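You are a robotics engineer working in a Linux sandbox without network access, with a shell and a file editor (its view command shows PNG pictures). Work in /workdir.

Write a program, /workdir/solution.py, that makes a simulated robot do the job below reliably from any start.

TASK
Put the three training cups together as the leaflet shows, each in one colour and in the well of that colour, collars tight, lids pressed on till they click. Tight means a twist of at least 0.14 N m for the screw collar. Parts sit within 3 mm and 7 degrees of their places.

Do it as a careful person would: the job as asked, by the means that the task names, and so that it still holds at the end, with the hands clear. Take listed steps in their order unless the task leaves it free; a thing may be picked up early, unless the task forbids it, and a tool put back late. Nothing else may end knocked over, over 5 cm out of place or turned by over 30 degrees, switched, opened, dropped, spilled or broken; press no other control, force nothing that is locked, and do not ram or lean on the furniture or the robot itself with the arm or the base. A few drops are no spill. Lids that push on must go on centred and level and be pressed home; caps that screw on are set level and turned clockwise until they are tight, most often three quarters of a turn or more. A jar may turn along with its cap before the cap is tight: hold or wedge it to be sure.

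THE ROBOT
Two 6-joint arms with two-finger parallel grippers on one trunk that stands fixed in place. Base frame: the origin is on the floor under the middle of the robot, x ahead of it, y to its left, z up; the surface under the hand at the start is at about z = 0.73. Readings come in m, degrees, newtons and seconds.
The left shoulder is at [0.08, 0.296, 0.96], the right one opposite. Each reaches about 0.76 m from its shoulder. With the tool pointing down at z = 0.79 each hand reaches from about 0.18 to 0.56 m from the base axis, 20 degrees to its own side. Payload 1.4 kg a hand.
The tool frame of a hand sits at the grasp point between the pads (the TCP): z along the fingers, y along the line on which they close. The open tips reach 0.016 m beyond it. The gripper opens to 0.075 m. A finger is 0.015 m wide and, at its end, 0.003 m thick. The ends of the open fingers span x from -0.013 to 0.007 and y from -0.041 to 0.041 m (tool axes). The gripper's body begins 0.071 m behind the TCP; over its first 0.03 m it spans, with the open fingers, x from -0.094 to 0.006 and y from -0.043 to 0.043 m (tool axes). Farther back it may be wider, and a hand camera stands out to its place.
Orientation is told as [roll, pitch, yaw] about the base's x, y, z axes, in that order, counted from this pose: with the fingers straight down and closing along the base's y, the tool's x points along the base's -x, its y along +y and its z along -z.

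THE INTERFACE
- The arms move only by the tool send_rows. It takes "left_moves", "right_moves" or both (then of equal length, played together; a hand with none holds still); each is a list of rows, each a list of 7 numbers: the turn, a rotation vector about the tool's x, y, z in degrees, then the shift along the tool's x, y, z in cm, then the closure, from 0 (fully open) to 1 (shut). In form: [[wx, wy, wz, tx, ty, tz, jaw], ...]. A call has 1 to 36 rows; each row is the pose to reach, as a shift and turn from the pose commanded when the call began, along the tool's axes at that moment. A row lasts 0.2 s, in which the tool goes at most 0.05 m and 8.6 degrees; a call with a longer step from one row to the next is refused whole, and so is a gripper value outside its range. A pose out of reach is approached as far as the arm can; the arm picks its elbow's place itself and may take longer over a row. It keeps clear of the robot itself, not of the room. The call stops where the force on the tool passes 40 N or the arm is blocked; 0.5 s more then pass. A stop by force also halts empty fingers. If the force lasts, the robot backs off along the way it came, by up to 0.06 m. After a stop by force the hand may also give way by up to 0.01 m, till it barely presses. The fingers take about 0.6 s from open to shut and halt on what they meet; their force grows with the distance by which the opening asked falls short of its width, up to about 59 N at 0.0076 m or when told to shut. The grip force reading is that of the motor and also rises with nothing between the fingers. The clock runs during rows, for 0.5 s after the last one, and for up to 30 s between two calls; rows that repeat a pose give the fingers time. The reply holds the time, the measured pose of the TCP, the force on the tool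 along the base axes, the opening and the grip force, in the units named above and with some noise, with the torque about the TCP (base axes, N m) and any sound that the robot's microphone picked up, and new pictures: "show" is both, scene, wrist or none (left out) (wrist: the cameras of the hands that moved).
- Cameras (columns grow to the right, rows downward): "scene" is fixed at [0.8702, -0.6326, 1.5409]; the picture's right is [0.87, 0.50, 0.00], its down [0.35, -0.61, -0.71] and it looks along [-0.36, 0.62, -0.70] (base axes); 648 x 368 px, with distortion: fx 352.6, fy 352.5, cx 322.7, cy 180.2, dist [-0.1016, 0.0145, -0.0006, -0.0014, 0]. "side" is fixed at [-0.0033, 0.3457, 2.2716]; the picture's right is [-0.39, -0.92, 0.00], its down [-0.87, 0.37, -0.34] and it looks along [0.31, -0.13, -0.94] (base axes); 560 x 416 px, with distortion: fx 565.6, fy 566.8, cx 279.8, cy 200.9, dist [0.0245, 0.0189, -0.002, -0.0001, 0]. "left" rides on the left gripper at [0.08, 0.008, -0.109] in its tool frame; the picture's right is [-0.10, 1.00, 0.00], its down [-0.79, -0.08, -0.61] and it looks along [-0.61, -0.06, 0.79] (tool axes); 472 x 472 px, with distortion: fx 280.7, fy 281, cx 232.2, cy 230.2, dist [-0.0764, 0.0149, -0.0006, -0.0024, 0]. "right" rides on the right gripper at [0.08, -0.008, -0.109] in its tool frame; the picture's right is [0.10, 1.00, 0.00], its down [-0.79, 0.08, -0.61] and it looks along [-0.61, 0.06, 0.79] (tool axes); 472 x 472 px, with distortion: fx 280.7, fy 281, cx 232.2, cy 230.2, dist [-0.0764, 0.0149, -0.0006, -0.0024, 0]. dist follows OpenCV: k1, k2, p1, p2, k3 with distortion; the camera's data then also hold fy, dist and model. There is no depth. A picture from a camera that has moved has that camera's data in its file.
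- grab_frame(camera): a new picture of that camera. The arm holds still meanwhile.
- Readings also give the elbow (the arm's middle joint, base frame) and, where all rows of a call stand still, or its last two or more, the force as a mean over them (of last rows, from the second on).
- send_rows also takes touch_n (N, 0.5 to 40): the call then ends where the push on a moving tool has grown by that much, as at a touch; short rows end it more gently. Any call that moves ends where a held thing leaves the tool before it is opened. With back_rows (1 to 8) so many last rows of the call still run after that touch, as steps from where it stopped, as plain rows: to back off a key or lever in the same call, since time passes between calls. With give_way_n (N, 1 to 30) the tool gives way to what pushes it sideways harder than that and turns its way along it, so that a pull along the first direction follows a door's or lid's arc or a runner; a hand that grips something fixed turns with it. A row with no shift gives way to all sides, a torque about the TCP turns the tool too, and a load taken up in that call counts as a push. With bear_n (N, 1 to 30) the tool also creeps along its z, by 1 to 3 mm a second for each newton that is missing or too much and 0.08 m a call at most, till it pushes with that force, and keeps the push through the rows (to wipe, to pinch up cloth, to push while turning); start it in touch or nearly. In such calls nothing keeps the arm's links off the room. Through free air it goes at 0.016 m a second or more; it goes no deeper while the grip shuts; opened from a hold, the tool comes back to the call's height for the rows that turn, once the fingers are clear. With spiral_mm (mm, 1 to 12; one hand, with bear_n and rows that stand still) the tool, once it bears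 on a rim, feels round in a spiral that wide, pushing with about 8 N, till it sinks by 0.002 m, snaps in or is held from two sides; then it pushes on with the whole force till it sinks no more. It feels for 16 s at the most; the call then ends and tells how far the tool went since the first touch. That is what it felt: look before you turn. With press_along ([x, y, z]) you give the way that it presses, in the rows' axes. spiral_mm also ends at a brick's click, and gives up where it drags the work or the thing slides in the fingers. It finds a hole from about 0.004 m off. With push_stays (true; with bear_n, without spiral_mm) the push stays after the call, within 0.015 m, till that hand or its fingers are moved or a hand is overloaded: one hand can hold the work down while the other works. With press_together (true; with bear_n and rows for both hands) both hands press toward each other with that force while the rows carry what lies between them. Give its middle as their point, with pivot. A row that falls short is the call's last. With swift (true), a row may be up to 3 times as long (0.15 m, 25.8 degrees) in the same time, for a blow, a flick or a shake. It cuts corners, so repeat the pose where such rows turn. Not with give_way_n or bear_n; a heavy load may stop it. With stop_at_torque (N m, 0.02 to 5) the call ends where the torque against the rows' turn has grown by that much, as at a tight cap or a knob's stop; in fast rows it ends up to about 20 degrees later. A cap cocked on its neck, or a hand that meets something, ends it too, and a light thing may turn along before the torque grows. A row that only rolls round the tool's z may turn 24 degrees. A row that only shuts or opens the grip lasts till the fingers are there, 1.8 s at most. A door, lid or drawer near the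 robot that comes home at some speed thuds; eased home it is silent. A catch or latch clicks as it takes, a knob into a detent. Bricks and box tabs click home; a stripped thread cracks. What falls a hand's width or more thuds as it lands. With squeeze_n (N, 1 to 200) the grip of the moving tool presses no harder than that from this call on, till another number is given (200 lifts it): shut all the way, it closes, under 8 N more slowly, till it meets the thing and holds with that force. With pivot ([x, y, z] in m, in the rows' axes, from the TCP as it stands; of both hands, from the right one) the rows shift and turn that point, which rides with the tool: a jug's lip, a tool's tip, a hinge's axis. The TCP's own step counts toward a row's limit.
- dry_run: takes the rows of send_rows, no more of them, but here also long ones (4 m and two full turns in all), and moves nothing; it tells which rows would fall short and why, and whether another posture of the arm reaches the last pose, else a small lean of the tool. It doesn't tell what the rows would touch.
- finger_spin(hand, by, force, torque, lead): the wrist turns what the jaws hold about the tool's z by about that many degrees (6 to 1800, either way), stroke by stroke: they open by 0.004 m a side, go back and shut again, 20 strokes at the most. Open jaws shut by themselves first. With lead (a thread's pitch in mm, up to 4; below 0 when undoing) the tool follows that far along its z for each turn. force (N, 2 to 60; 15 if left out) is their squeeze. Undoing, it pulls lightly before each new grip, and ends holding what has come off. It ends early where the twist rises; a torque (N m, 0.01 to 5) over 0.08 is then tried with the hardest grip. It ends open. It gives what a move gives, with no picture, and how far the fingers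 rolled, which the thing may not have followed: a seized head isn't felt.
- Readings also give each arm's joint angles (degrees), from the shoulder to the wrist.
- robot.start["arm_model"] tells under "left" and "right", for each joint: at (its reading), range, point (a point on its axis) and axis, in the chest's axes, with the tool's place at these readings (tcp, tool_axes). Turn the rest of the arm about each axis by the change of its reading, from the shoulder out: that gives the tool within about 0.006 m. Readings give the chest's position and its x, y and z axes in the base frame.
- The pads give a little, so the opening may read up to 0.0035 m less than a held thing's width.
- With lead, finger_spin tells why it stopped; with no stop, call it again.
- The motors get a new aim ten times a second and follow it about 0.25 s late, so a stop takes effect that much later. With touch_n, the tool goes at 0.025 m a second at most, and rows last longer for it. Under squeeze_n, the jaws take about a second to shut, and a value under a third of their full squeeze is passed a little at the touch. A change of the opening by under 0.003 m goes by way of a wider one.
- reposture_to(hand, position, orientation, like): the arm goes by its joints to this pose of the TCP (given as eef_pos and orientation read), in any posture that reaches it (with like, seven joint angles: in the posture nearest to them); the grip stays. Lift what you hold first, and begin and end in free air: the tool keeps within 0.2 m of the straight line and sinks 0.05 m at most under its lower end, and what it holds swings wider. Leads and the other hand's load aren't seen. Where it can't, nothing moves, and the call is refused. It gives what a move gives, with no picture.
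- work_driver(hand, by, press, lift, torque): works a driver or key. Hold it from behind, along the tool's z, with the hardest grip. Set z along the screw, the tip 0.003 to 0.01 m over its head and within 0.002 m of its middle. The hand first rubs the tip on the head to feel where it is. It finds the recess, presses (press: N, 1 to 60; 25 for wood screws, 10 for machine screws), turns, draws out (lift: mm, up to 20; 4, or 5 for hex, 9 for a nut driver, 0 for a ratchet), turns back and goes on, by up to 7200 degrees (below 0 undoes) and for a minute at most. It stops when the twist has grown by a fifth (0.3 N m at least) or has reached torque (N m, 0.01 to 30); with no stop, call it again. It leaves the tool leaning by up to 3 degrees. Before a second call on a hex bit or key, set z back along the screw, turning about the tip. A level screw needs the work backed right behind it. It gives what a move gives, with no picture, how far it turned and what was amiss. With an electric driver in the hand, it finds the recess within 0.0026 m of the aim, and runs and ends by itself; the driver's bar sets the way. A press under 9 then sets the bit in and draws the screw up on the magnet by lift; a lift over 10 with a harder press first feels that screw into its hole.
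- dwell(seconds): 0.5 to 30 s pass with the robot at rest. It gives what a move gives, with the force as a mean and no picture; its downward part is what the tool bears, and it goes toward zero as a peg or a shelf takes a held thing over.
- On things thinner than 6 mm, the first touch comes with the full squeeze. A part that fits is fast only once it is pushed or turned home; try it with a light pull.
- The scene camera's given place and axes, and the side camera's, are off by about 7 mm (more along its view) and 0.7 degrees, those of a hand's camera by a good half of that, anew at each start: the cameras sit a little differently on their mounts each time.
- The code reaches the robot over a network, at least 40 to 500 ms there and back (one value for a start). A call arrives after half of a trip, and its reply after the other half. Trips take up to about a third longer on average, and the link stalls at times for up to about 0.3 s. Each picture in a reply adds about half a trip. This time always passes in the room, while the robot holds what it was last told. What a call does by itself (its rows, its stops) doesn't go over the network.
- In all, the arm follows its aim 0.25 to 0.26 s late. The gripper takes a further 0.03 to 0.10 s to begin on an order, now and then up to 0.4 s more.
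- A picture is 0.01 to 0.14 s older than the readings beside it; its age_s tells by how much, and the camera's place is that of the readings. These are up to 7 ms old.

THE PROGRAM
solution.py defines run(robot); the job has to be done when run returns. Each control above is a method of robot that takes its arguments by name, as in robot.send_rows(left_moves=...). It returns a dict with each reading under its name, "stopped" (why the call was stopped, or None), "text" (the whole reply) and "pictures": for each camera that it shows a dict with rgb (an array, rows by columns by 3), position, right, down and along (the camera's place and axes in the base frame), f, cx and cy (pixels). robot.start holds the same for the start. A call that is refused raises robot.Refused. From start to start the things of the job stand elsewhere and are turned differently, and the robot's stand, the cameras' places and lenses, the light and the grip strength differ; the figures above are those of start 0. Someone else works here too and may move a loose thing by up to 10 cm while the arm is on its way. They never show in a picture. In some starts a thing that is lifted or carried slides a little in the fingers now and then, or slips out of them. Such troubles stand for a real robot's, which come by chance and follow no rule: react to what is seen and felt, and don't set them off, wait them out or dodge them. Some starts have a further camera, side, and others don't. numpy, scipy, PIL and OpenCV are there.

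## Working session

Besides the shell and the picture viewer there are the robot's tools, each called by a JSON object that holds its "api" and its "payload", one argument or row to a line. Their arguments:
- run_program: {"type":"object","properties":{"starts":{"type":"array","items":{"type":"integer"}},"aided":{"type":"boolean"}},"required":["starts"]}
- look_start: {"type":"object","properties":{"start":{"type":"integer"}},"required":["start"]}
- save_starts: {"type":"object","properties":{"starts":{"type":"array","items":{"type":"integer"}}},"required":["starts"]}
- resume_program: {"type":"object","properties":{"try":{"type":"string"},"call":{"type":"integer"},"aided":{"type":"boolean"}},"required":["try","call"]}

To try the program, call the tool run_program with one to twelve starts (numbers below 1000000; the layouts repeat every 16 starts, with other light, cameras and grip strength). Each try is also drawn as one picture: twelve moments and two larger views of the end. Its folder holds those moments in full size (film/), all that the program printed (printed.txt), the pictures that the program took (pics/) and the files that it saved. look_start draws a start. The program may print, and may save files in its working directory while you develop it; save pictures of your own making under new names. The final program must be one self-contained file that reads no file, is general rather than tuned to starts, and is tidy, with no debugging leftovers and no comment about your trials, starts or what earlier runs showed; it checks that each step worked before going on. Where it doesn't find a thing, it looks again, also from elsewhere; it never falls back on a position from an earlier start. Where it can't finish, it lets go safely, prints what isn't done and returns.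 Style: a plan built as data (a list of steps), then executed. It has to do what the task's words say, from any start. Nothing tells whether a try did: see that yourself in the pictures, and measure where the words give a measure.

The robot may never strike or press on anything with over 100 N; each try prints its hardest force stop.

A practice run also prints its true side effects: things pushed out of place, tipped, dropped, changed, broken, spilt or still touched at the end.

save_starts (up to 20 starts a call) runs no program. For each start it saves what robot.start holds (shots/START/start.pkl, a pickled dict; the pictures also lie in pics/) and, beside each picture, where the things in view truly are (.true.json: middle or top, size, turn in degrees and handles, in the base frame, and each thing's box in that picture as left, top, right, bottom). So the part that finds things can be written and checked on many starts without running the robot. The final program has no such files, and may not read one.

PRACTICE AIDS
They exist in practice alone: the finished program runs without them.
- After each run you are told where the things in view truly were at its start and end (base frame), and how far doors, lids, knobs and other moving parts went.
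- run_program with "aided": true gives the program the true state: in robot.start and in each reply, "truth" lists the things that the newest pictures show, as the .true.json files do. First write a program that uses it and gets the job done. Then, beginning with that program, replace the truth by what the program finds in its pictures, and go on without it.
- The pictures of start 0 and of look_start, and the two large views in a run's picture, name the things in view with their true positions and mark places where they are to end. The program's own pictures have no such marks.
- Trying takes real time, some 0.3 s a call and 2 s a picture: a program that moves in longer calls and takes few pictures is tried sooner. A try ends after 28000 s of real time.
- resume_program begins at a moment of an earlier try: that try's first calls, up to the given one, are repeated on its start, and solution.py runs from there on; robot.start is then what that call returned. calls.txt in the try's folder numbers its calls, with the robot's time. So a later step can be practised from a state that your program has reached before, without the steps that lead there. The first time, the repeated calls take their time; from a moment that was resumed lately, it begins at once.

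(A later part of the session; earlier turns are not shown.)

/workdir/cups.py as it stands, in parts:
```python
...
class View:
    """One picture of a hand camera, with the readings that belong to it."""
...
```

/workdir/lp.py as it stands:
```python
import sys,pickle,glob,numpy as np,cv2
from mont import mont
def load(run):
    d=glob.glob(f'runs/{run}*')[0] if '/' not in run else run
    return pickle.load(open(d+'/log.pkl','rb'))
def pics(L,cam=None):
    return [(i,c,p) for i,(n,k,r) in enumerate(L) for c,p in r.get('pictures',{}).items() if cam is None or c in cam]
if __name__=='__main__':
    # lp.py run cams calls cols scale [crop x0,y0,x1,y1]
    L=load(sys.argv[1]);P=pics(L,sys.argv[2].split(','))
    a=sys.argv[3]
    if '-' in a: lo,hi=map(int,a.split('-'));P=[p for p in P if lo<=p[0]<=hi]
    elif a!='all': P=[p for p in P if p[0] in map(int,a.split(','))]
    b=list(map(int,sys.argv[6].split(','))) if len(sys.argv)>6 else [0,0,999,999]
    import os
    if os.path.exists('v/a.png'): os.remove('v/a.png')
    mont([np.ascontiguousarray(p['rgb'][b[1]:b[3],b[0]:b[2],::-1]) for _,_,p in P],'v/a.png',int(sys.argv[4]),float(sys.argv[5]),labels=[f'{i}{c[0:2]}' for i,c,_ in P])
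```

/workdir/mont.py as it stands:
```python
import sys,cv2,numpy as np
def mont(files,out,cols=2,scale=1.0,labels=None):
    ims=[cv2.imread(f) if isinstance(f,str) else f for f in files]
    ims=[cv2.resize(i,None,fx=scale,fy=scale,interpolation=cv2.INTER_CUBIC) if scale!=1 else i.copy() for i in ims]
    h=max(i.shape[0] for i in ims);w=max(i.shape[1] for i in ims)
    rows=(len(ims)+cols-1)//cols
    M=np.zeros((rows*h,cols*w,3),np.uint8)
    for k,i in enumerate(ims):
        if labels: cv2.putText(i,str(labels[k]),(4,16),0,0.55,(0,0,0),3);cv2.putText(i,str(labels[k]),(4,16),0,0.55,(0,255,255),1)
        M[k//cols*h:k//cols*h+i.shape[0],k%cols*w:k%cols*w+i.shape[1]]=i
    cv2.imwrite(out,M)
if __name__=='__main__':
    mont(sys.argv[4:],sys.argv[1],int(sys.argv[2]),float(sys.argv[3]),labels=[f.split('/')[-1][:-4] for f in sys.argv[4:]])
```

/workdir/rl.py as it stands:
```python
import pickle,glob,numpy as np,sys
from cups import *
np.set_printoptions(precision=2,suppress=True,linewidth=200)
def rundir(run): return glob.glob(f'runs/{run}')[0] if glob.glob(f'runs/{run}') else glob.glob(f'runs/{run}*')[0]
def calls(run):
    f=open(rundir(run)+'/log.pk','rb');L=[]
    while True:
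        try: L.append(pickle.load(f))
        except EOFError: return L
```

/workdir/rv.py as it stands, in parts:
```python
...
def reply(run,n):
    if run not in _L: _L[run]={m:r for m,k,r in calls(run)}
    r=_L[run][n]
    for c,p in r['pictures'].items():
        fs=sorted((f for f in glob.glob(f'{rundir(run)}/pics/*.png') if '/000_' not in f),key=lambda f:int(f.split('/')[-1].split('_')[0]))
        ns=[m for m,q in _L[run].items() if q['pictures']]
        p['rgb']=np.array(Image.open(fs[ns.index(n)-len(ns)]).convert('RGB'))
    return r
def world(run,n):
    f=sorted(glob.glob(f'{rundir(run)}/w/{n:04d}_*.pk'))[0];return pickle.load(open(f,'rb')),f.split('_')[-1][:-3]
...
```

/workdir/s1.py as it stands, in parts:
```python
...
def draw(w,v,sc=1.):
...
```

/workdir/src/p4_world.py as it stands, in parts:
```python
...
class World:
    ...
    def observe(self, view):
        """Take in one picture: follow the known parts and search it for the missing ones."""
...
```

```bash
cd /workdir && cat src/p6_exec.py
```

```text
# ---------------------------------------------------------------- one arm

MAX_ROWS = 36
DITHER = np.array([0.6, 1.4, -1.2, 1.0, 0.9, 0.8]) * DEG
USUAL_LAG = np.array([0, -0.1, -0.2, -0.2, 0, 0]) * DEG
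FULL_SQUEEZE = 200


def paced(path, reach, swing):
    """Rows along a path, each at most `reach` and `swing` long, that start and end gently."""
    steps = [offset(b, a) for a, b in zip(path, path[1:])]
    marks = np.cumsum([0] + [max(np.linalg.norm(step[:3]) / reach, np.linalg.norm(step[3:]) / swing, 1e-6)
                             for step in steps])
    counts = np.arange(math.ceil(marks[-1]) + 3) + 1
    speeds = np.minimum(np.minimum(counts, counts[::-1]), 3)
    places = np.interp(marks[-1] * np.cumsum(speeds) / speeds.sum(), marks, np.arange(len(path)))
    return [nudge(path[i], (place - i) * steps[i]) for place in places for i in [min(int(place), len(steps) - 1)]]


class Arm:
    """Moves one hand. Poses are true ones; commands are in the terms of the arm's readings."""

    def __init__(self, robot, world, side):
        self.robot, self.world, self.side = robot, world, side
        self.reply = robot.start
        self.command, self.opening = self.reading, FULL_OPENING
        self.lag = USUAL_LAG.copy()
        self.parked = self.adrift = False

    @property
    def reading(self):
        return tool_reading(self.reply, self.side)

    @property
    def pose(self):
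        return self.world.true_pose(self.side, self.reading)

    @property
    def width(self):
        return self.reply[self.side + "_gripper_width"]

    @property
    def held(self):
        return self.world.held if self.world.held and self.world.hold.side == self.side else None

    def send(self, commands, **options):
        """Run through the commands; gives the reason if a stop ended that early."""
        self.parked = False
        while len(commands):
            rows = []
            for step in inverse(self.command) @ np.array(commands[:MAX_ROWS]):
                rotation = turn_vector(step[:3, :3]) / DEG
                if np.linalg.norm(rotation) > 150:
                    break
                rows.append([*rotation.tolist(), *(100 * step[:3, 3]).tolist(), float(1 - self.opening / FULL_OPENING)])
            self.reply = self.robot.send_rows(**{self.side + "_moves": rows}, **options)
            stop = self.reply["stopped"] or ("out of reach" in self.reply["text"] and "a pose was out of reach")
            self.command, commands = self.reading if stop else commands[len(rows) - 1], commands[len(rows):]
            self.adrift |= bool(stop)
            part = self.held
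            if part and ("left the tool" in str(stop) or self.width < self.world.hold.width - 6 * MM):
                part.pose = self.pose @ self.world.grip
                self.world.lose(part)
                raise Trouble(f"the {part} slipped out of the fingers")
            if stop:
                return stop
        return None

    def move(self, commands):
        stop = self.send(commands)
        if stop:
            raise Trouble(f"the {self.side} arm did not get through: {stop}")

    def regain(self):
        """After a stop the command is only roughly known: set it anew, in free air."""
        if self.adrift:
            command = within_reach(self.side, self.command)
            angles = Rotation.from_matrix(command[:3, :3] @ POINTING_DOWN).as_euler("xyz", degrees=True)
            with contextlib.suppress(self.robot.Refused):
                self.reply = self.robot.reposture_to(hand=self.side, position=command[:3, 3].tolist(), orientation=angles.tolist(),
                                                     like=list(self.reply[self.side + "_joint angles"]))
                self.command, self.adrift = command, bool(self.reply["stopped"])

    def command_for(self, pose):
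        reading = within_reach(self.side, self.world.reading_for(self.side, pose))
        return chain(self.side, joints(self.side, reading)[0] + self.lag)[0]

    def travel(self, pose):
        """Go to the pose through free air."""
        self.regain()
        points = hand_points(round(self.width, 3))
        if self.held:
            points = np.r_[points, carry(self.world.grip, self.held.shape.cloud[::5])]
        path = Planner(self.world).route(self.side, self.command, self.command_for(pose), points)
        self.move([*paced(path, 0.025 if self.held else 0.04, 7.5 * DEG), path[-1]])
        self.regain()

    def glide(self, pose):
        self.move(paced([self.command, self.command_for(pose)], 0.012, 4 * DEG))

    def creep(self, *poses, pace=7 * MM, free=True):
        """Go slowly through the poses, shaking the joints a little so that friction does not hold them back."""
        path = joints(self.side, np.array(paced([self.command, *map(self.command_for, poses)], pace, 2.5 * DEG)))[0]
        sizes = [1] * (len(path) - 2) + list(np.linspace(1, 0, 7))
        self.move([chain(self.side, path[min(i + 1, len(path) - 1)] + (-1) ** i * size * DITHER)[0]
                   for i, size in enumerate(sizes)])
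        behind = path[-1] - joints(self.side, self.reading)[0]
        if free and not self.adrift and np.abs(behind - self.lag).max() < 1.5 * DEG:
            self.lag += 0.25 * (behind - self.lag)

    def error(self, pose, point=(0, 0, 0)):
        """The step that is left to the pose, at a point of the tool."""
        return offset(pose @ shift(*point), self.pose @ shift(*point))

    def settle(self, pose, tolerance=1.5 * MM):
        """Come to rest at the pose; its height counts half."""
        for _ in range(3):
            if np.linalg.norm(self.error(pose)[:3] * (1, 1, 0.5)) < tolerance:
                return
            self.creep(pose)
        if np.linalg.norm(self.error(pose)[:3]) > 6 * MM:
            raise Trouble(f"something is in the way of the {self.side} hand")

    def view(self):
        self.send([self.command], show="wrist")
        return View(self.reply, self.side)

    def look(self):
        self.world.observe(self.view())

    def open(self, opening):
        opening = min(opening, FULL_OPENING)
        if self.held:
            self.world.held = None
        if opening != self.opening:
            self.opening = opening
            self.send([self.command] * 2)

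    def close(self, squeeze, width):
        """Grip a thing of the given width."""
        self.opening = 0.0
        self.send([self.command] * 2, squeeze_n=squeeze)
        if not -4.5 * MM < self.width - width < 3 * MM:
            raise Trouble(f"the {self.side} hand did not get the grip it meant to")

    def back_off(self):
        """Draw the fingers back along their own length."""
        self.glide(self.pose @ shift(z=-STANDOFF))

    def rise(self, height):
        self.glide(shift(z=height + 4 * MM) @ self.pose)

    def park(self):
        if not self.parked:
            sign = SIDES[self.side]
            self.travel(frame(hand_axes(sign * 45 * DEG, 10 * DEG), (0.28, sign * 0.52, 0.98)))
            self.parked = True


# ---------------------------------------------------------------- the job

# For each part: what it sits on, its height over the cup's bottom when set on, how deep it
# then is in or over its base, how far above that it is clear of everything on the cup, and
# whether it is hooked over (1) or into (-1) its base.
Seat = namedtuple("Seat", "base height entry clear hook")
SEATS = {
    "cup": Seat("holder", 0.0, 19.6 * MM, 20 * MM, -1),
    "ring": Seat("cup", 80 * MM, 18 * MM, 18 * MM, 1),
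    "spout": Seat("cup", 91.6 * MM, 6.3 * MM, 7 * MM, -1),
    "collar": Seat("cup", 91 * MM, 7 * MM, 39 * MM, 0),
    "lid": Seat("collar", 109.5 * MM, 2 * MM, 21 * MM, 0),
}
# A close fit is begun tipped, the low side hooked over the rim (or into it) first:
# height over the rim, shift toward the low side, tilt.
HOOKING = np.array([(12, 3, 12), (1.5, 3, 12), (0, -2.5, 12), (-3.5, -2, 5), (-7, 0, 0)]) * (MM, MM, DEG)
HOME_HEIGHTS = {"collar": 84.5 * MM, "lid": 103.5 * MM}
SQUEEZE = 15
TIGHT_TORQUE = 0.2

SURVEY = {"left": [(0.48, 0.05), (0.64, 0.12), (0.62, 0.36), (0.42, 0.44), (0.36, 0.24)],
          "right": [(0.48, 0.0), (0.66, -0.1), (0.64, -0.33), (0.5, -0.47), (0.38, -0.34), (0.36, -0.12)]}


def alike(a, b, distance, angle):
    step = offset(a, b)
    return np.linalg.norm(step[:3]) < distance and np.linalg.norm(step[3:]) < angle


class Job:
    def __init__(self, robot):
        self.robot, self.world = robot, World()
        self.arms = {side: Arm(robot, self.world, side) for side in SIDES}
        self.chosen = {(part.kind, part.colour): part for part in self.world.parts if part.colour != WHITE}

    def arm(self, side):
        """The arm, once the other one is out of its way."""
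        for other in self.arms.values():
            if other.side != side:
                other.park()
        return self.arms[side]

    # ------------------------------------------------------------ finding things

    def face(self, side, point, distance=0.3, swing=0.0):
        """Bring the hand's camera to bear on a point; gives the arm, or None if it cannot."""
        pose = Planner(self.world).vantage(side, point, distance, swing)
        if pose is None:
            return None
        arm = self.arm(side)
        arm.travel(pose)
        arm.open(FULL_OPENING)
        return arm

    def look_at(self, point, distance=0.3, swing=0.0):
        for side in sorted(SIDES, key=lambda side: -SIDES[side] * point[1] + 0.08 * self.arms[side].parked):
            arm = self.face(side, point, distance, swing)
            if arm:
                return arm.look()

    def survey(self):
        """Look over the whole table, with the fingers in the pictures telling how each camera sits."""
        for side, places in SURVEY.items():
            arms = (self.face(side, np.array([*place, BOARD_Z]), 0.32) for place in places)
            views = [arm.view() for arm in arms if arm] + [View(self.robot.start, side)]
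            self.world.mounts[side] = steady_mount(views)
            for view in views:
                self.world.observe(view)
        self.search(self.world.holder)
        for part in self.world.missing():
            self.search(part, rounds=1, needed=False)

    def search(self, part, rounds=3, needed=True):
        """Look from more places until the part is found, first where it last was."""
        places = [np.array([*place, BOARD_Z]) for places in SURVEY.values() for place in places]
        if part.last_place is not None:
            near = np.r_[part.last_place[:2], BOARD_Z]
            places = sorted([near, *places], key=lambda place: np.linalg.norm(place - near))
        for distance, swing in ((0.29, 25 * DEG), (0.26, -25 * DEG), (0.22, 0))[:rounds]:
            for place in places:
                if part.pose is None:
                    self.look_at(place, distance, swing)
        if part.pose is None and needed:
            raise Trouble(f"the {part} is nowhere to be seen")

    # ------------------------------------------------------------ seats

    def base(self, kind, colour):
        return self.world.holder if kind == "cup" else self.chosen[SEATS[kind].base, colour]

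    def seat(self, kind, colour):
        """Where the part rests when it is set on; a ring's handles then lie across the holder."""
        world, base = self.world, self.base(kind, colour)
        self.search(base)
        if kind == "cup":
            return world.well(colour)
        height = self.chosen["cup", colour].pose[2, 3] + SEATS[kind].height
        over = base.pose[:3, 3] + base.pose[:3, 2] * (height - base.pose[2, 3])
        return shift(*over) @ spin(heading_of(world.holder.pose if world.holder.pose is not None else world.board) + math.pi / 2)

    def sits(self, part, colour):
        """Whether the part is level and at its seat."""
        gap = part.pose[:3, 3] - self.seat(part.kind, colour)[:3, 3]
        play = 4 * MM if part.kind in ("spout", "lid") else 3 * MM
        return (np.linalg.norm(gap[:2]) < play and -8 * MM * (part.kind in HOME_HEIGHTS) - 2.5 * MM < gap[2] < 2.5 * MM
                and tilt_of(part.pose) < 6 * DEG)

    def skew(self, colour):
        """How far the ring's handles are turned from lying across the holder."""
        return wrapped(heading_of(self.chosen["ring", colour].pose) - heading_of(self.seat("ring", colour)), math.pi)

    def note_fitted(self, part, colour):
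        """A part that sits is level, and as near the middle of its base as its play allows."""
        seat = self.seat(part.kind, colour)
        home = part.kind in HOME_HEIGHTS
        pose = shift(*seat[:2, 3], part.pose[2, 3] if home else seat[2, 3]) @ spin(heading_of(part.pose))
        play = 1.2 * MM if part.kind == "spout" else 0.6 * MM
        self.world.attach(part, self.base(part.kind, colour), pose, spread(play, MM if home else 0.3 * MM, 0.3 * DEG, 2 * DEG))
        part.fitted = True

    def disturb(self, colour):
        """Work on a cup may shift it in its well, and the holder on the board."""
        world = self.world
        fitted = [part for part in world.loose() if part.fitted or part is world.holder]
        world.jostle(fitted, spread(0.5 * MM, 0, 0, 0.2 * DEG))
        world.jostle([part for (_, tint), part in self.chosen.items() if tint == colour and part in fitted],
                     spread(0.5 * MM, 0, 0.1 * DEG, 0))

    def goals(self, kind, colour):
        seat = self.seat(kind, colour)
        if kind != "ring":
            return [(seat, 0)]
        return [(seat @ spin(angle * DEG), abs(angle) / 30 if abs(angle) < 20 else 4) for angle in range(-90, 90, 15)]

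    # ------------------------------------------------------------ moving parts

    def pick(self, part, side, grasp):
        """Take the part, unless a close look shows that it is not where it was thought to be."""
        arm, planned = self.arm(side), part.pose @ grasp.pose
        arm.open(grasp.opening)
        arm.travel(planned @ shift(z=-STANDOFF))
        arm.look()
        if not part.seen:
            self.world.lose(part)
        if not part.seen or not alike(part.pose @ grasp.pose, planned, 8 * MM, 10 * DEG):
            return
        hand = part.pose @ grasp.pose
        arm.creep(hand @ shift(z=-STANDOFF), hand)
        arm.settle(hand)
        arm.close(SQUEEZE, grasp.width)
        slip = offset(inverse(arm.pose) @ hand, np.eye(4))
        self.world.take(part, Hold(side, shift(slip[0], 0, slip[2]) @ inverse(grasp.pose), grasp.swivel, grasp.width))
        arm.rise(1.5 * LIFT)
        arm.look()

    def line_up(self, arm, place, tolerance):
        """Bring the held part to `place()` by sight."""
        part = arm.held
        for _ in range(3):
            arm.creep(place() @ inverse(self.world.grip))
            arm.look()
            if part.seen and np.linalg.norm(offset(place(), part.pose)[:2]) < tolerance:
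                return
        if not part.seen:
            raise Trouble(f"the {part} is not to be seen in the fingers")

    def insert(self, arm, base, target):
        """Lower the held part onto `target()`, its seat on the base."""
        world, part = self.world, arm.held
        seat = SEATS[part.kind]

        def hand(place):
            return place @ inverse(world.grip)

        def above(height):
            return shift(z=height) @ target()

        def tipped(low_side, height, aside, tilt):
            return nudge(above(seat.entry + height), np.array([0, low_side * seat.hook * aside, 0, -low_side * tilt, 0, 0]))

        def sinks(*places):
            arm.creep(*map(hand, places), pace=2.5 * MM, free=False)
            return (arm.pose @ world.grip)[2, 3] - places[-1][2, 3] < 4 * MM

        planner = Planner(world, part)
        costs = {low_side: planner.hold_cost(arm.side, hand(tipped(low_side, *HOOKING[2]))[None], arm.width, 0.01)[0]
                 for low_side in (1, -1)}
        low_side = min(costs, key=costs.get)
        way = [functools.partial(above, height) for height in (seat.entry + 7 * MM, max(seat.entry - 7 * MM, -MM))]
        if seat.hook and np.isfinite(costs[low_side]):
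            way = [functools.partial(tipped, low_side, *stage) for stage in HOOKING]
        arm.travel(hand(shift(z=seat.clear - seat.entry + 0.011) @ way[0]()))
        arm.look()
        if seat.clear > seat.entry + 0.01:
            self.line_up(arm, lambda: above(seat.clear + 7 * MM), 3 * MM)
        for _ in range(3):
            self.line_up(arm, way[0], 1.8 * MM)
            if sinks(*(place() for place in way[1:])) and (seat.entry < 0.01 or sinks(above(-MM))):
                return
            arm.creep(hand(above(seat.entry + 9 * MM)))
            world.jostle([base], spread(0.7 * MM, 0, 0, 0))
        raise Trouble(f"the {part} would not go on")

    def let_go(self, arm):
        arm.open(arm.width + LET_GO + 2 * MM)
        arm.back_off()

    def put_down(self, arm, place):
        """Put the held part on the table, to take it again with another grasp."""
        part = arm.held
        arm.travel(shift(z=LIFT) @ place @ inverse(self.world.grip))
        arm.look()
        arm.creep(shift(z=-MM) @ place @ inverse(self.world.grip), free=False)
        pose = arm.pose @ self.world.grip
        self.let_go(arm)
        self.world.put(part, *self.world.at_rest(part.kind, pose))
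        arm.look()

    def set_on(self, arm, colour, place):
        """Set the held part on its seat and look whether it sits."""
        part = arm.held
        turned = spin(heading_of(place) - heading_of(self.seat(part.kind, colour)))

        def target():
            return self.seat(part.kind, colour) @ turned

        self.insert(arm, self.base(part.kind, colour), target)
        self.let_go(arm)
        self.disturb(colour)
        self.world.attach(part, self.base(part.kind, colour), target(), spread(1.5 * MM, 1.5 * MM, 2 * DEG, 5 * DEG))
        arm.look()

    def deliver(self, part, colour, rest):
        """Bring the held part to the rest that was planned, or else to its seat if the grasp allows that."""
        planner, arm = Planner(self.world, part), self.arms[self.world.hold.side]
        place = planner.placing(self.goals(part.kind, colour) if rest is None else [(rest, 0)], arm.width + LET_GO,
                                SEATS[part.kind].clear + 0.01 if rest is None else LIFT)
        if place is None:
            self.put_aside(arm)
        elif rest is None:
            self.set_on(arm, colour, place)
        else:
            self.put_down(arm, place)

    def put_aside(self, arm):
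        """Put the held part down anywhere: in one of its usual lies, or else as it is."""
        planner, part = Planner(self.world, arm.held), arm.held
        lies = [(tilt, 12, 0) for tilt, *_ in LIES[part.kind]]
        for spot in planner.free_spots(part.kind):
            place = planner.placing(planner.rests(part.kind, spot) + planner.rests(part.kind, spot, lies, 8), arm.width + LET_GO, LIFT)
            if place is not None:
                return self.put_down(arm, place)
        raise Trouble(f"there is no place to put the {part} down")

    def empty_hands(self):
        for arm in self.arms.values():
            if arm.held:
                self.put_aside(arm)

    def choose_spout(self, colour):
        """The spout for a cup: one that is already on it, or else the nearest that is free."""
        seat = self.seat("spout", colour)[:3, 3]
        free = [part for part in self.world.parts if part.kind == "spout" and not part.fitted]
        self.chosen["spout", colour] = min(free, key=lambda part: (
            part is not self.world.held, np.inf if part.pose is None else np.linalg.norm(part.middle - seat)))

    # ------------------------------------------------------------ the steps

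    def fit(self, kind, colour):
        """Get a part to its seat."""
        for _ in range(8):
            if kind == "spout":
                self.choose_spout(colour)
            part, rest = self.chosen[kind, colour], None
            if part is not self.world.held:
                self.empty_hands()
                self.search(part)
                if part.seen and self.sits(part, colour) and (kind != "ring" or abs(self.skew(colour)) < 22 * DEG):
                    return self.note_fitted(part, colour)
                side, grasp, rest, _ = Planner(self.world, part).transfer(part, self.goals(kind, colour),
                                                                          SEATS[kind].clear + 0.01)
                self.pick(part, side, grasp)
            if part is self.world.held:
                self.deliver(part, colour, rest)
        raise Trouble(f"the {part} does not come to sit")

    def reach_round(self, part, colour, height, stroke):
        """Bring the open fingers round a part on its cup; gives the arm and its poses along a clockwise stroke."""
        def seat():
            return shift(*part.pose[:2, 3], self.chosen["cup", colour].pose[2, 3] + height)

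        side, pitch, first, last = Planner(self.world, part).stroke(seat(), stroke)

        def hand(share):
            return pinch_pose(seat(), first + share * (last - first), pitch, 9 * MM)

        arm = self.arm(side)
        arm.open(FULL_OPENING)
        arm.travel(hand(0) @ shift(z=-STANDOFF))
        arm.look()
        if not (part.seen and self.sits(part, colour)):
            raise Trouble(f"the {part} no longer sits on its cup")
        arm.creep(hand(0) @ shift(z=-STANDOFF), hand(0))
        return arm, hand, first - last

    def twist(self, arm, hand, start, end, force, **options):
        """Grip, press down with the force, turn from one share of the stroke to another and let go."""
        shares = np.linspace(start, end, 41)
        arm.settle(hand(start))
        arm.close(FULL_SQUEEZE, PINCHES["collar"][0].width * MM)
        path = [pressing(arm.side, arm.command_for(hand(share)), force) for share in shares]
        arm.move(paced([arm.command, path[0]], 0.015, 7 * DEG))
        stop = arm.send(paced(path, 0.03, 7 * DEG), **options)
        if not stop:
            arm.move(paced([arm.command, arm.command_for(hand(end))], 0.015, 7 * DEG))
        arm.open(FULL_OPENING)
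        return stop

    def swing(self, arm, hand, share, colour):
        """Turn the open fingers round the collar to a share of the stroke, and look."""
        arm.regain()
        shares = np.linspace(0, 1, 41)
        now = min(shares, key=lambda share: np.linalg.norm(arm.error(hand(share))[3:]))
        arm.move(paced([arm.command, *(arm.command_for(hand(s)) for s in np.linspace(now, share, 21))], 0.03, 7.5 * DEG))
        arm.creep(hand(share))
        self.disturb(colour)
        self.world.jostle([self.chosen["collar", colour]], spread(0.2 * MM, MM, 0, 0))
        self.world.find_heading(self.chosen["ring", colour], arm.view())

    def lack(self, part, colour):
        """How far the part is above where it ends when screwed or pressed home."""
        return part.pose[2, 3] - self.chosen["cup", colour].pose[2, 3] - HOME_HEIGHTS[part.kind]

    def screw(self, colour):
        """Turn the collar until it is down and so tight that the cup, pressed into its well, turns along."""
        world, collar, ring = self.world, self.chosen["collar", colour], self.chosen["ring", colour]
        arm, hand, stroke = self.reach_round(collar, colour, 99.5 * MM, 120)
        force, felt = LIGHT_PRESS, False
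        for count in range(math.ceil(1500 * DEG / stroke)):
            if count * stroke > 470 * DEG:
                force = FIRM_PRESS
            share = min(40 * DEG / stroke, 1) if felt else 1
            before = heading_of(ring.pose)
            stop = self.twist(arm, hand, 0, share, force, stop_at_torque=3 * TIGHT_TORQUE if felt else TIGHT_TORQUE)
            self.swing(arm, hand, 0, colour)
            along = abs(wrapped(heading_of(ring.pose) - before, math.pi)) > 12 * DEG
            if felt and (along or stop) and self.lack(collar, colour) < 2 * MM:
                break
            felt = force == FIRM_PRESS and "torque" in str(stop)
            if along or stop:
                force = FIRM_PRESS
        else:
            raise Trouble(f"the {collar} does not come tight")
        for _ in range(6):
            skew = self.skew(colour)
            if abs(skew) < 3 * DEG:
                break
            share = min(abs(skew) / stroke, 1)
            if skew < 0:
                self.swing(arm, hand, share, colour)
            self.twist(arm, hand, *((share, 0) if skew < 0 else (0, share)), 0)
            self.swing(arm, hand, 0, colour)
        arm.back_off()

    def press(self, colour):
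        """Press the lid down until it clicks."""
        lid = self.chosen["lid", colour]
        arm, hand, _ = self.reach_round(lid, colour, 124 * MM, 0)
        arm.settle(hand(0))
        arm.close(40, PINCHES["lid"][0].width * MM)
        rest, clicked = arm.command, False
        for force in (15, 22, 27, 32):
            if not clicked:
                arm.send(paced([arm.command, pressing(arm.side, rest, force)], 8 * MM, 4 * DEG))
                clicked = "snap" in arm.reply["text"] or "click" in arm.reply["text"]
        arm.move(paced([arm.command, arm.reading], 0.015, 7 * DEG))
        self.let_go(arm)
        self.world.attach(lid, self.base("lid", colour), lid.pose, spread(MM, 5 * MM, 2 * DEG, DEG))
        arm.look()
        if not clicked and self.lack(lid, colour) > 2 * MM:
            raise Trouble(f"the {lid} did not click")

    # ------------------------------------------------------------ going through the plan

    def recover(self):
        """Get the hands clear of whatever they were at."""
        for arm in self.arms.values():
            if not arm.parked:
                with contextlib.suppress(Trouble):
                    if arm.held:
                        arm.rise(LIFT)
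                    else:
                        arm.open(max(arm.opening, arm.width + LET_GO))
                        arm.back_off()

    def attempt(self, step):
        """Do a step, trying anew after a trouble; tells whether it got done."""
        for _ in range(4):
            try:
                step.action(self, *step.arguments)
                return True
            except (Trouble, self.robot.Refused) as trouble:
                print(f"{step.text}: {trouble}")
                self.recover()
        with contextlib.suppress(Trouble):
            self.empty_hands()
        return False

    def withdraw(self):
        for arm in self.arms.values():
            arm.park()


Step = namedtuple("Step", "text action arguments colour")


def for_each_cup(*stages):
    return [Step(text.format(COLOUR_NAMES[colour]), action, (*arguments, colour), colour)
            for colour in (TEAL, YELLOW, PINK) for text, action, *arguments in stages]


PLAN = [
    [Step("look over the table", Job.survey, (), None)],
    for_each_cup(("stand the {} cup in its well", Job.fit, "cup")),
    for_each_cup(("put the ring on the {} cup", Job.fit, "ring")),
    for_each_cup(("put a spout on the {} cup", Job.fit, "spout")),
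    for_each_cup(("set the collar on the {} cup", Job.fit, "collar"), ("screw the {} collar tight", Job.screw)),
    for_each_cup(("set the lid on the {} cup", Job.fit, "lid"), ("press the {} lid till it clicks", Job.press)),
    [Step("take the hands away", Job.withdraw, (), None)],
]


def run(robot):
    job, undone = Job(robot), []
    for stage in PLAN:
        for step in stage:
            if step.colour is not None and step.colour in [other.colour for other in undone] or not job.attempt(step):
                undone.append(step)
    for step in undone:
        print("Not done:", step.text)
```

```bash
cd /workdir; cat rv.py vo.py so.py; python3 so.py 023
```

```text
"""replay a look of a run: rv.py RUN call[,call] [scale] -> v/a.png"""
import os,json
from s1 import *
from rl import calls,rundir
from PIL import Image
_L={}
def reply(run,n):
    if run not in _L: _L[run]={m:r for m,k,r in calls(run)}
    r=_L[run][n]
    for c,p in r['pictures'].items():
        fs=sorted((f for f in glob.glob(f'{rundir(run)}/pics/*.png') if '/000_' not in f),key=lambda f:int(f.split('/')[-1].split('_')[0]))
        ns=[m for m,q in _L[run].items() if q['pictures']]
        p['rgb']=np.array(Image.open(fs[ns.index(n)-len(ns)]).convert('RGB'))
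    return r
def world(run,n):
    f=sorted(glob.glob(f'{rundir(run)}/w/{n:04d}_*.pk'))[0];return pickle.load(open(f,'rb')),f.split('_')[-1][:-3]
if __name__=='__main__':
    ims=[];sc=float(sys.argv[3]) if len(sys.argv)>3 else 2
    for n in map(int,sys.argv[2].split(',')):
        w,h=world(sys.argv[1],n);v=View(reply(sys.argv[1],n),h);w.observe(v);im=draw(w,v,sc)
        if len(sys.argv)>4: x0,y0,x1,y1=[int(int(a)*sc) for a in sys.argv[4].split(',')];im=im[y0:y1,x0:x1]
        ims.append(im)
    mont(ims,'v/a.png',min(len(ims),3),1)
import sys,glob,re
# vo.py RUN_startS from to [maxlines]
f=glob.glob(f'/workdir/runs/{sys.argv[1]}*/out.txt')[0]
a,b=int(sys.argv[2]),int(sys.argv[3]);n=0;W=int(sys.argv[4]) if len(sys.argv)>4 else 230;last=None
for l in open(f):
    m=re.match(r'(\d+) ',l)
    if m: n=int(m.group(1))
    if a<=n<=b and 'travel' not in l and l!=last:
        l2=re.sub(r'\s+',' ',l).replace('teal ','t.').replace('yellow ','y.').replace('pink ','p.')
        l2=re.sub(r'\| \S+ \[[^\]]*\] t\S+ h\S+ UNSEEN( err\[[^\]]*\] T\S+ Y\S+)?','|U',l2)
        print(l2[:W])
    last=l
import sys,glob,re
# so.py RUN : short summary of each start
for f in sorted(glob.glob(f'/workdir/runs/{sys.argv[1]}*/out.txt')):
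    print('##',f.split('/')[-2]);last=None;steps=[];k=0
    for l in open(f):
        l=re.sub(r'\s+',' ',l).strip()
        if '=====' in l: w=l.split();steps.append(w[3]+':'+w[0]);cur=w[3]
        elif 'PRINT' in l or 'Error' in l or 'END' in l or re.search(r'thud|crack|blocked|passed its|left the tool',l):
            t=re.sub(r'^\d+ \d+s ','',l)
            if t!=last and k<int(sys.argv[2] if len(sys.argv)>2 else 12) or 'END' in l: print('  ',l[:170]);k+=1
            last=t
    print('  ',*steps)
## 023_start0
   169 448s PRINT put a spout on the yellow cup: the spout would not go on
   629 1633s PRINT set the lid on the yellow cup: the yellow lid is not to be seen in the fingers
   682 1758s END real 2174 cpu 99
   0:0 1:24 2:42 3:61 4:77 5:98 6:115 7:131 8:147 9:228 10:244 11:264 12:349 13:369 14:472 15:493 16:583 17:600 18:610 19:642 20:653 21:671 22:681
## 023_start1
   88 218s PRINT stand the pink cup in its well: the pink cup is not to be seen in the fingers
   144 343s PRINT put the ring on the teal cup: the teal ring would not go on
   462 1104s PRINT set the lid on the teal cup: the teal lid is not to be seen in the fingers
   518 1214s PRINT set the lid on the yellow cup: the yellow lid is not to be seen in the fingers
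   553 1279s !! stopped in row 19 (right hand): the held thing left the tool; the commanded pose is now the measured one
   555 1284s PRINT Not done: stand the pink cup in its well
   555 1284s PRINT Not done: put the ring on the pink cup
   555 1284s PRINT Not done: put a spout on the pink cup
   555 1284s PRINT Not done: set the collar on the pink cup
   555 1284s PRINT Not done: screw the pink collar tight
   555 1284s PRINT Not done: set the lid on the teal cup
   555 1284s PRINT Not done: press the teal lid till it clicks
   555 1284s END real 1693 cpu 117
   0:0 1:24 2:41 3:72 4:122 5:171 7:187 8:208 10:233 11:251 12:334 13:353 16:446 18:500 22:553
## 023_start3
   188 547s PRINT put a spout on the teal cup: the spout would not go on
   584 1634s PRINT set the lid on the teal cup: the teal lid is not to be seen in the fingers
   683 1874s PRINT Not done: set the lid on the teal cup
   683 1874s PRINT Not done: press the teal lid till it clicks
   683 1874s END real 2239 cpu 99
   0:0 1:24 2:54 3:87 4:107 5:125 6:148 7:167 8:228 9:247 10:263 11:280 12:362 13:380 14:469 15:486 16:568 18:626 19:644 20:654 21:672 22:682
## 023_start6
   111 290s PRINT put the ring on the yellow cup: the yellow ring is not to be seen in the fingers
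   195 495s PRINT put a spout on the teal cup: the spout would not go on
   438 1105s !! stopped in row 10 (right hand): the held thing left the tool; the commanded pose is now the measured one
   438 1105s PRINT set the lid on the teal cup: the teal lid slipped out of the fingers
   458 1147s PRINT set the lid on the teal cup: the teal lid is not to be seen in the fingers
   512 1265s PRINT Not done: put the ring on the yellow cup
   512 1265s PRINT Not done: put a spout on the yellow cup
   512 1265s PRINT Not done: set the collar on the yellow cup
   512 1265s PRINT Not done: screw the yellow collar tight
   512 1265s PRINT Not done: set the lid on the teal cup
   512 1265s PRINT Not done: press the teal lid till it clicks
   512 1265s PRINT Not done: set the lid on the yellow cup
   512 1265s END real 1504 cpu 83
   0:0 1:24 2:41 3:59 4:79 5:96 6:145 7:170 9:206 10:226 11:243 14:327 15:347 16:430 20:483 21:501 22:511
## 023_start9
   191 468s PRINT put a spout on the pink cup: the spout would not go on
   207 506s !! stopped in row 6 (right hand): the held thing left the tool; the commanded pose is now the measured one
   207 506s PRINT set the collar on the teal cup: the teal collar slipped out of the fingers
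   337 818s PRINT set the collar on the yellow cup: the yellow collar is not to be seen in the fingers
   540 1282s PRINT Not done: set the collar on the yellow cup
   540 1282s PRINT Not done: screw the yellow collar tight
   540 1282s PRINT Not done: set the lid on the yellow cup
   540 1282s PRINT Not done: press the yellow lid till it clicks
   540 1282s END real 1582 cpu 77
   0:0 1:24 2:43 3:59 4:78 5:102 6:118 7:134 8:151 9:166 10:200 11:233 12:319 14:371 15:388 16:468 17:501 20:511 21:528 22:539
```

```bash
cd /workdir && export OMP_NUM_THREADS=1 OPENBLAS_NUM_THREADS=1; python3 vo.py 023_start1 72 100 220; python3 rv.py 023_start1 80,83,88 1.3
```

```text
72 176s look r | y.cup [463.9 -11.7 747.7] t0.3 h15 q0.89/84 err[9.7 -0.9 -0.3] T0 Y120.0 |U 
72 176s ===== 3 stand the p.cup in its well real 202 cpu 20 
72 176s plan p.cup [604.6 272.8 741.4] t0.2 h-13 UNSEEN err[11.8 -2.2 0.4] T0 Y-137.0 l [601.3 272.7 807.8] q[16 93 4] d0.427 lean35 b35 w52 c0.2 -> False 
76 189s look l | p.cup [604.9 272.6 741.4] t0.2 h-14 q0.69/170 err[12.1 -2.4 0.4] T0 Y-137.0 |U 
77 193s creep [-1.2 0.5 -1.2] [0.1 0.5 -0.0] F [-0.2, 0.3, 0.0] 
78 195s closed 51.2 
80 198s look l | p.cup [598.1 272.2 761.9] t1.7 h-10 q0.76/132 err[10.6 -2.0 0.8] T1 Y-137.0 |U grip [0.6 0.1 -0.4] [-2.4 0.5 -2.8] w51.2 
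80 198s placing l [462.4 -104.6 816.6] q[22 87 -3] d0.454 lean35 
82 205s look l |U | holder [463.9 -11.2 740.8] t0.1 h-0 q0.55/52 err[9.0 -1.2 0.3] T0 Y-90.0 grip [0.6 0.1 -0.4] [-2.4 0.5 -2.8] w51.2 
83 208s creep [0.2 -1.4 1.7] [-0.3 -0.3 -0.1] F [0.3, -1.4, -1.0] 
84 209s look l |U |U grip [0.6 0.1 -0.4] [-2.4 0.5 -2.8] w51.2 
85 213s creep [0.5 -1.6 2.8] [-0.3 -0.5 -0.1] F [0.2, 0.2, -0.2] 
86 213s look l |U |U grip [0.6 0.1 -0.4] [-2.4 0.5 -2.8] w51.2 
87 217s creep [0.8 -1.7 3.1] [-0.3 -0.1 -0.0] F [-1.1, 0.6, 0.0] 
88 218s look l |U |U grip [0.6 0.1 -0.4] [-2.4 0.5 -2.8] w51.2 
88 218s PRINT stand the p.cup in its well: the p.cup is not to be seen in the fingers 
89 220s placing l [462.4 -104.1 816.6] q[22 87 -3] d0.454 lean35 
91 222s look l |U |U grip [0.6 0.1 -0.4] [-2.4 0.5 -2.8] w51.2 
92 226s creep [1.0 -1.0 0.8] [-0.1 -0.0 -0.1] F [0.2, 0.4, -0.7] 
93 227s look l |U |U grip [0.6 0.1 -0.4] [-2.4 0.5 -2.8] w51.2 
94 230s creep [-0.1 -0.4 0.2] [0.1 -0.1 -0.1] F [-1.4, 1.5, 0.5] 
95 231s look l |U |U grip [0.6 0.1 -0.4] [-2.4 0.5 -2.8] w51.2 
96 234s creep [0.3 -0.9 1.7] [-0.3 -0.4 -0.1] F [-0.3, 0.8, -0.3] 
97 235s look l |U |U grip [0.6 0.1 -0.4] [-2.4 0.5 -2.8] w51.2 
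97 235s PRINT stand the p.cup in its well: the p.cup is not to be seen in the fingers 
98 237s placing l [462.5 -104.0 816.6] q[22 87 -3] d0.454 lean35 
100 240s look l |U |U grip [0.6 0.1 -0.4] [-2.4 0.5 -2.8] w51.2 Traceback (most recent call last):
  File "/workdir/rv.py", line 20, in <module>
    w,h=world(sys.argv[1],n);v=View(reply(sys.argv[1],n),h);w.observe(v);im=draw(w,v,sc)
        ~~~~~^^^^^^^^^^^^^^^
  File "/workdir/rv.py", line 16, in world
    f=sorted(glob.glob(f'{rundir(run)}/w/{n:04d}_*.pk'))[0];return pickle.load(open(f,'rb')),f.split('_')[-1][:-3]
      ~~~~~~~~~~~~~~~~~~~~~~~~~~~~~~~~~~~~~~~~~~~~~~~~~~^^^
IndexError: list index out of range
```

```bash
cd /workdir && export OMP_NUM_THREADS=1 OPENBLAS_NUM_THREADS=1; python3 rv.py 023_start1 80,82,88 1.3; sed -n 1,60p s1.py
```

```text
import sys,time,pickle,glob
from cups import *
from lp import load
from mont import mont
KIND={'training cup':'cup','handle ring':'ring','drinking spout':'spout','screw collar':'collar','cup lid':'lid','cup holder':'holder'}
MID={'cup':.049,'ring':-.0245,'spout':.019,'collar':.0125,'lid':.0175,'holder':.0135}
def mid(p): return p.pose[:3,3]+p.pose[:3,2]*MID[p.kind]
def draw(w,v,sc=1.):
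    im=cv2.resize(v.rgb.astype(np.uint8)[...,::-1],None,fx=sc,fy=sc,interpolation=cv2.INTER_CUBIC)
    for p in w.parts:
        if p.pose is None: continue
        e=v.outline(p.shape,p.colour,p.pose,w.solids(p))
        if len(e.points)<5: continue
        U=v.project(carry(p.pose,e.points))
        for u in U: cv2.circle(im,tuple(np.round(((u+.5)*sc-.5)*8).astype(int)),6,(255,0,0) if p.seen else (0,0,255),-1,cv2.LINE_AA,3)
        cv2.putText(im,p.kind[:3]+(' %.2f'%p.seen.quality if p.seen else ''),tuple((U.mean(0)*sc).astype(int)),0,.45,(0,0,0),1,cv2.LINE_AA)
    return im[:int(340*sc)]
def truths(L):
    T={}
    for n,k,r in L:
        for t in r.get('truth',[]):
            if t['name'] in KIND: T[KIND[t['name']],tuple(np.round(t['centre'],2))]=t
    return [(k[0],t) for k,t in T.items()]
def report(w,T):
    E=[];bad=[]
    for p in w.parts:
        if p.pose is None: bad.append('MISSING '+str(p));continue
        c=[t for k,t in T if k==p.kind]
        t=min(c,key=lambda t:np.linalg.norm(mid(p)-t['centre']));E.append((p,mid(p)-t['centre'],tilt_of(p.pose)/DEG-t['tilt']))
    P=np.array([mid(p) for p,_,_ in E]);Dl=np.array([e for _,e,_ in E]);ok=np.linalg.norm(Dl,axis=1)<.03
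    A=np.zeros((len(P),2,3));A[:,0,0]=A[:,1,1]=1;A[:,0,2]=-P[:,1];A[:,1,2]=P[:,0]
    x=np.linalg.lstsq(A[ok].reshape(-1,3),Dl[ok,:2].ravel(),rcond=None)[0];Dl[:,:2]-=A@x
    for (p,_,t),d in zip(E,Dl):
        if np.linalg.norm(d)>.003 or abs(t)>5: bad.append(f'{p} {np.round(d*1000,1)} t{t:.0f} n{p.sightings}')
    return 'rms',np.round(np.sqrt((Dl[ok]**2).mean(0))*1000,1),bad
if __name__=='__main__':
  for s in sys.argv[1].split(','):
    L=load('018_start'+s);T=truths(L[:16]);w=World();t0=time.time();ims=[]
    R=[(i,r,h) for i,(n,k,r) in enumerate(L[:16]) for h in SIDES if h in r.get('pictures',{})]
    for h in SIDES: w.mounts[h],q=find_mount(View(L[0][2],h))
    for i,r,h in R[2:]+R[:2]:
        v=View(r,h);w.observe(v)
        if len(sys.argv)>2: ims.append(draw(w,v))
    print(s,'%.1fs'%(time.time()-t0),*report(w,T))
    if ims: mont(ims[:12],'v/a.png',4,.9)
```

View /workdir/v/a.png

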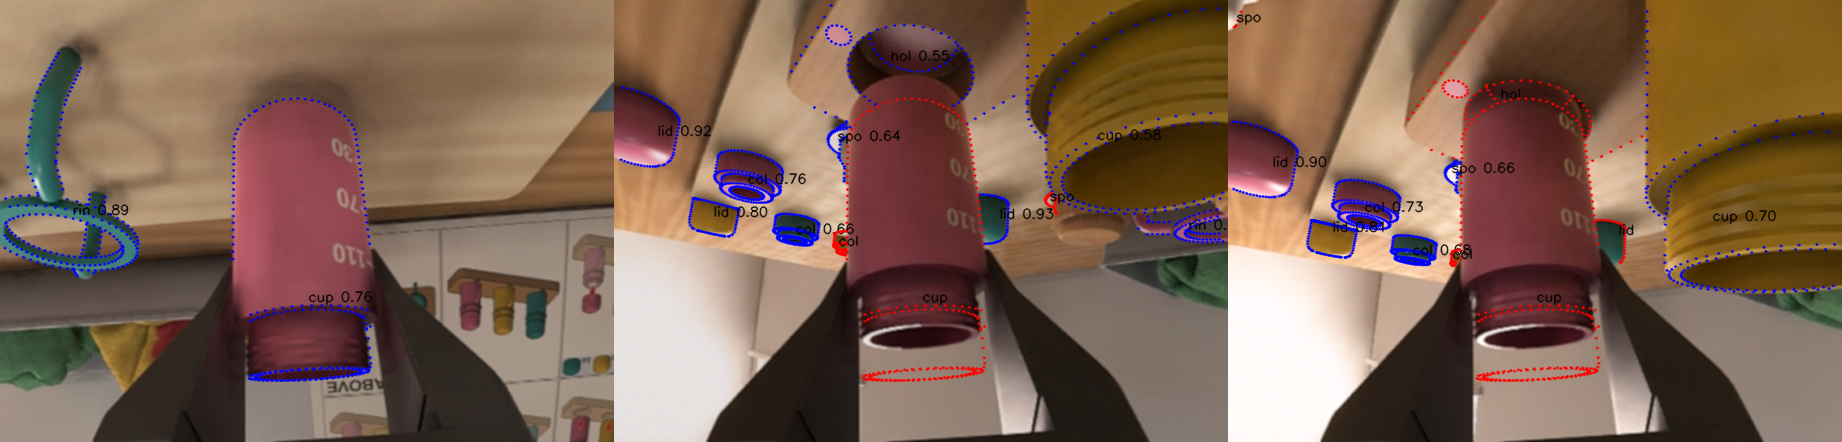

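```bash
cd /workdir && export OMP_NUM_THREADS=1 OPENBLAS_NUM_THREADS=1; cat > lk.py <<'EOF'
import sys,glob
# lk.py RUN from to : list look calls
print([int(f.split('/')[-1][:4]) for f in sorted(glob.glob(f'/workdir/runs/{sys.argv[1]}/w/0*.pk')) if int(sys.argv[2])<=int(f.split('/')[-1][:4])<=int(sys.argv[3])])
EOF
python3 lk.py 023_start1 446 520; python3 lk.py 023_start3 568 590; python3 lk.py 023_start6 96 112; python3 lk.py 023_start6 430 460; python3 lk.py 023_start9 319 340; python3 lk.py 023_start0 610 640
cat > mv.py <<'EOF'
"""mv.py run:call run:call ... -> v/a.png  (env SC scale, CROP)"""
from rv import *
ims=[];sc=float(os.environ.get('SC',1.3))
for a in sys.argv[1:]:
    run,n=a.split(':');n=int(n)
    w,h=world(run,n);v=View(reply(run,n),h);w.observe(v);im=draw(w,v,sc)
    if 'CROP' in os.environ: x0,y0,x1,y1=[int(int(a)*sc) for a in os.environ['CROP'].split(',')];im=im[y0:y1,x0:x1]
    im=im.copy();cv2.putText(im,a,(3,12),0,.45,(255,255,255),1,cv2.LINE_AA);ims.append(im)
mont(ims,'v/a.png',min(len(ims),int(os.environ.get('COLS',3))),1)
EOF
```

```text
[448, 452, 454, 456, 458, 460, 462, 465, 467, 469, 471, 473, 476, 478, 480, 482, 484, 487, 489, 491, 493, 496, 500, 503, 508, 510, 512, 514, 516, 518]
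[570, 576, 578, 580, 582, 584, 587, 589]
[96, 99, 103, 105, 107, 109, 111]
[432, 437, 444, 446, 450, 452, 454, 456, 458]
[323, 329, 331, 333, 335, 337, 340]
[610, 614, 619, 621, 623, 625, 627, 629, 632, 634, 636, 638]
```

```bash
cd /workdir && export OMP_NUM_THREADS=1 OPENBLAS_NUM_THREADS=1; python3 mv.py 023_start1:452 023_start1:458 023_start1:510 023_start3:580 023_start6:105 023_start6:452 023_start9:331 023_start0:625 023_start0:629
```

```text
(no output)
```

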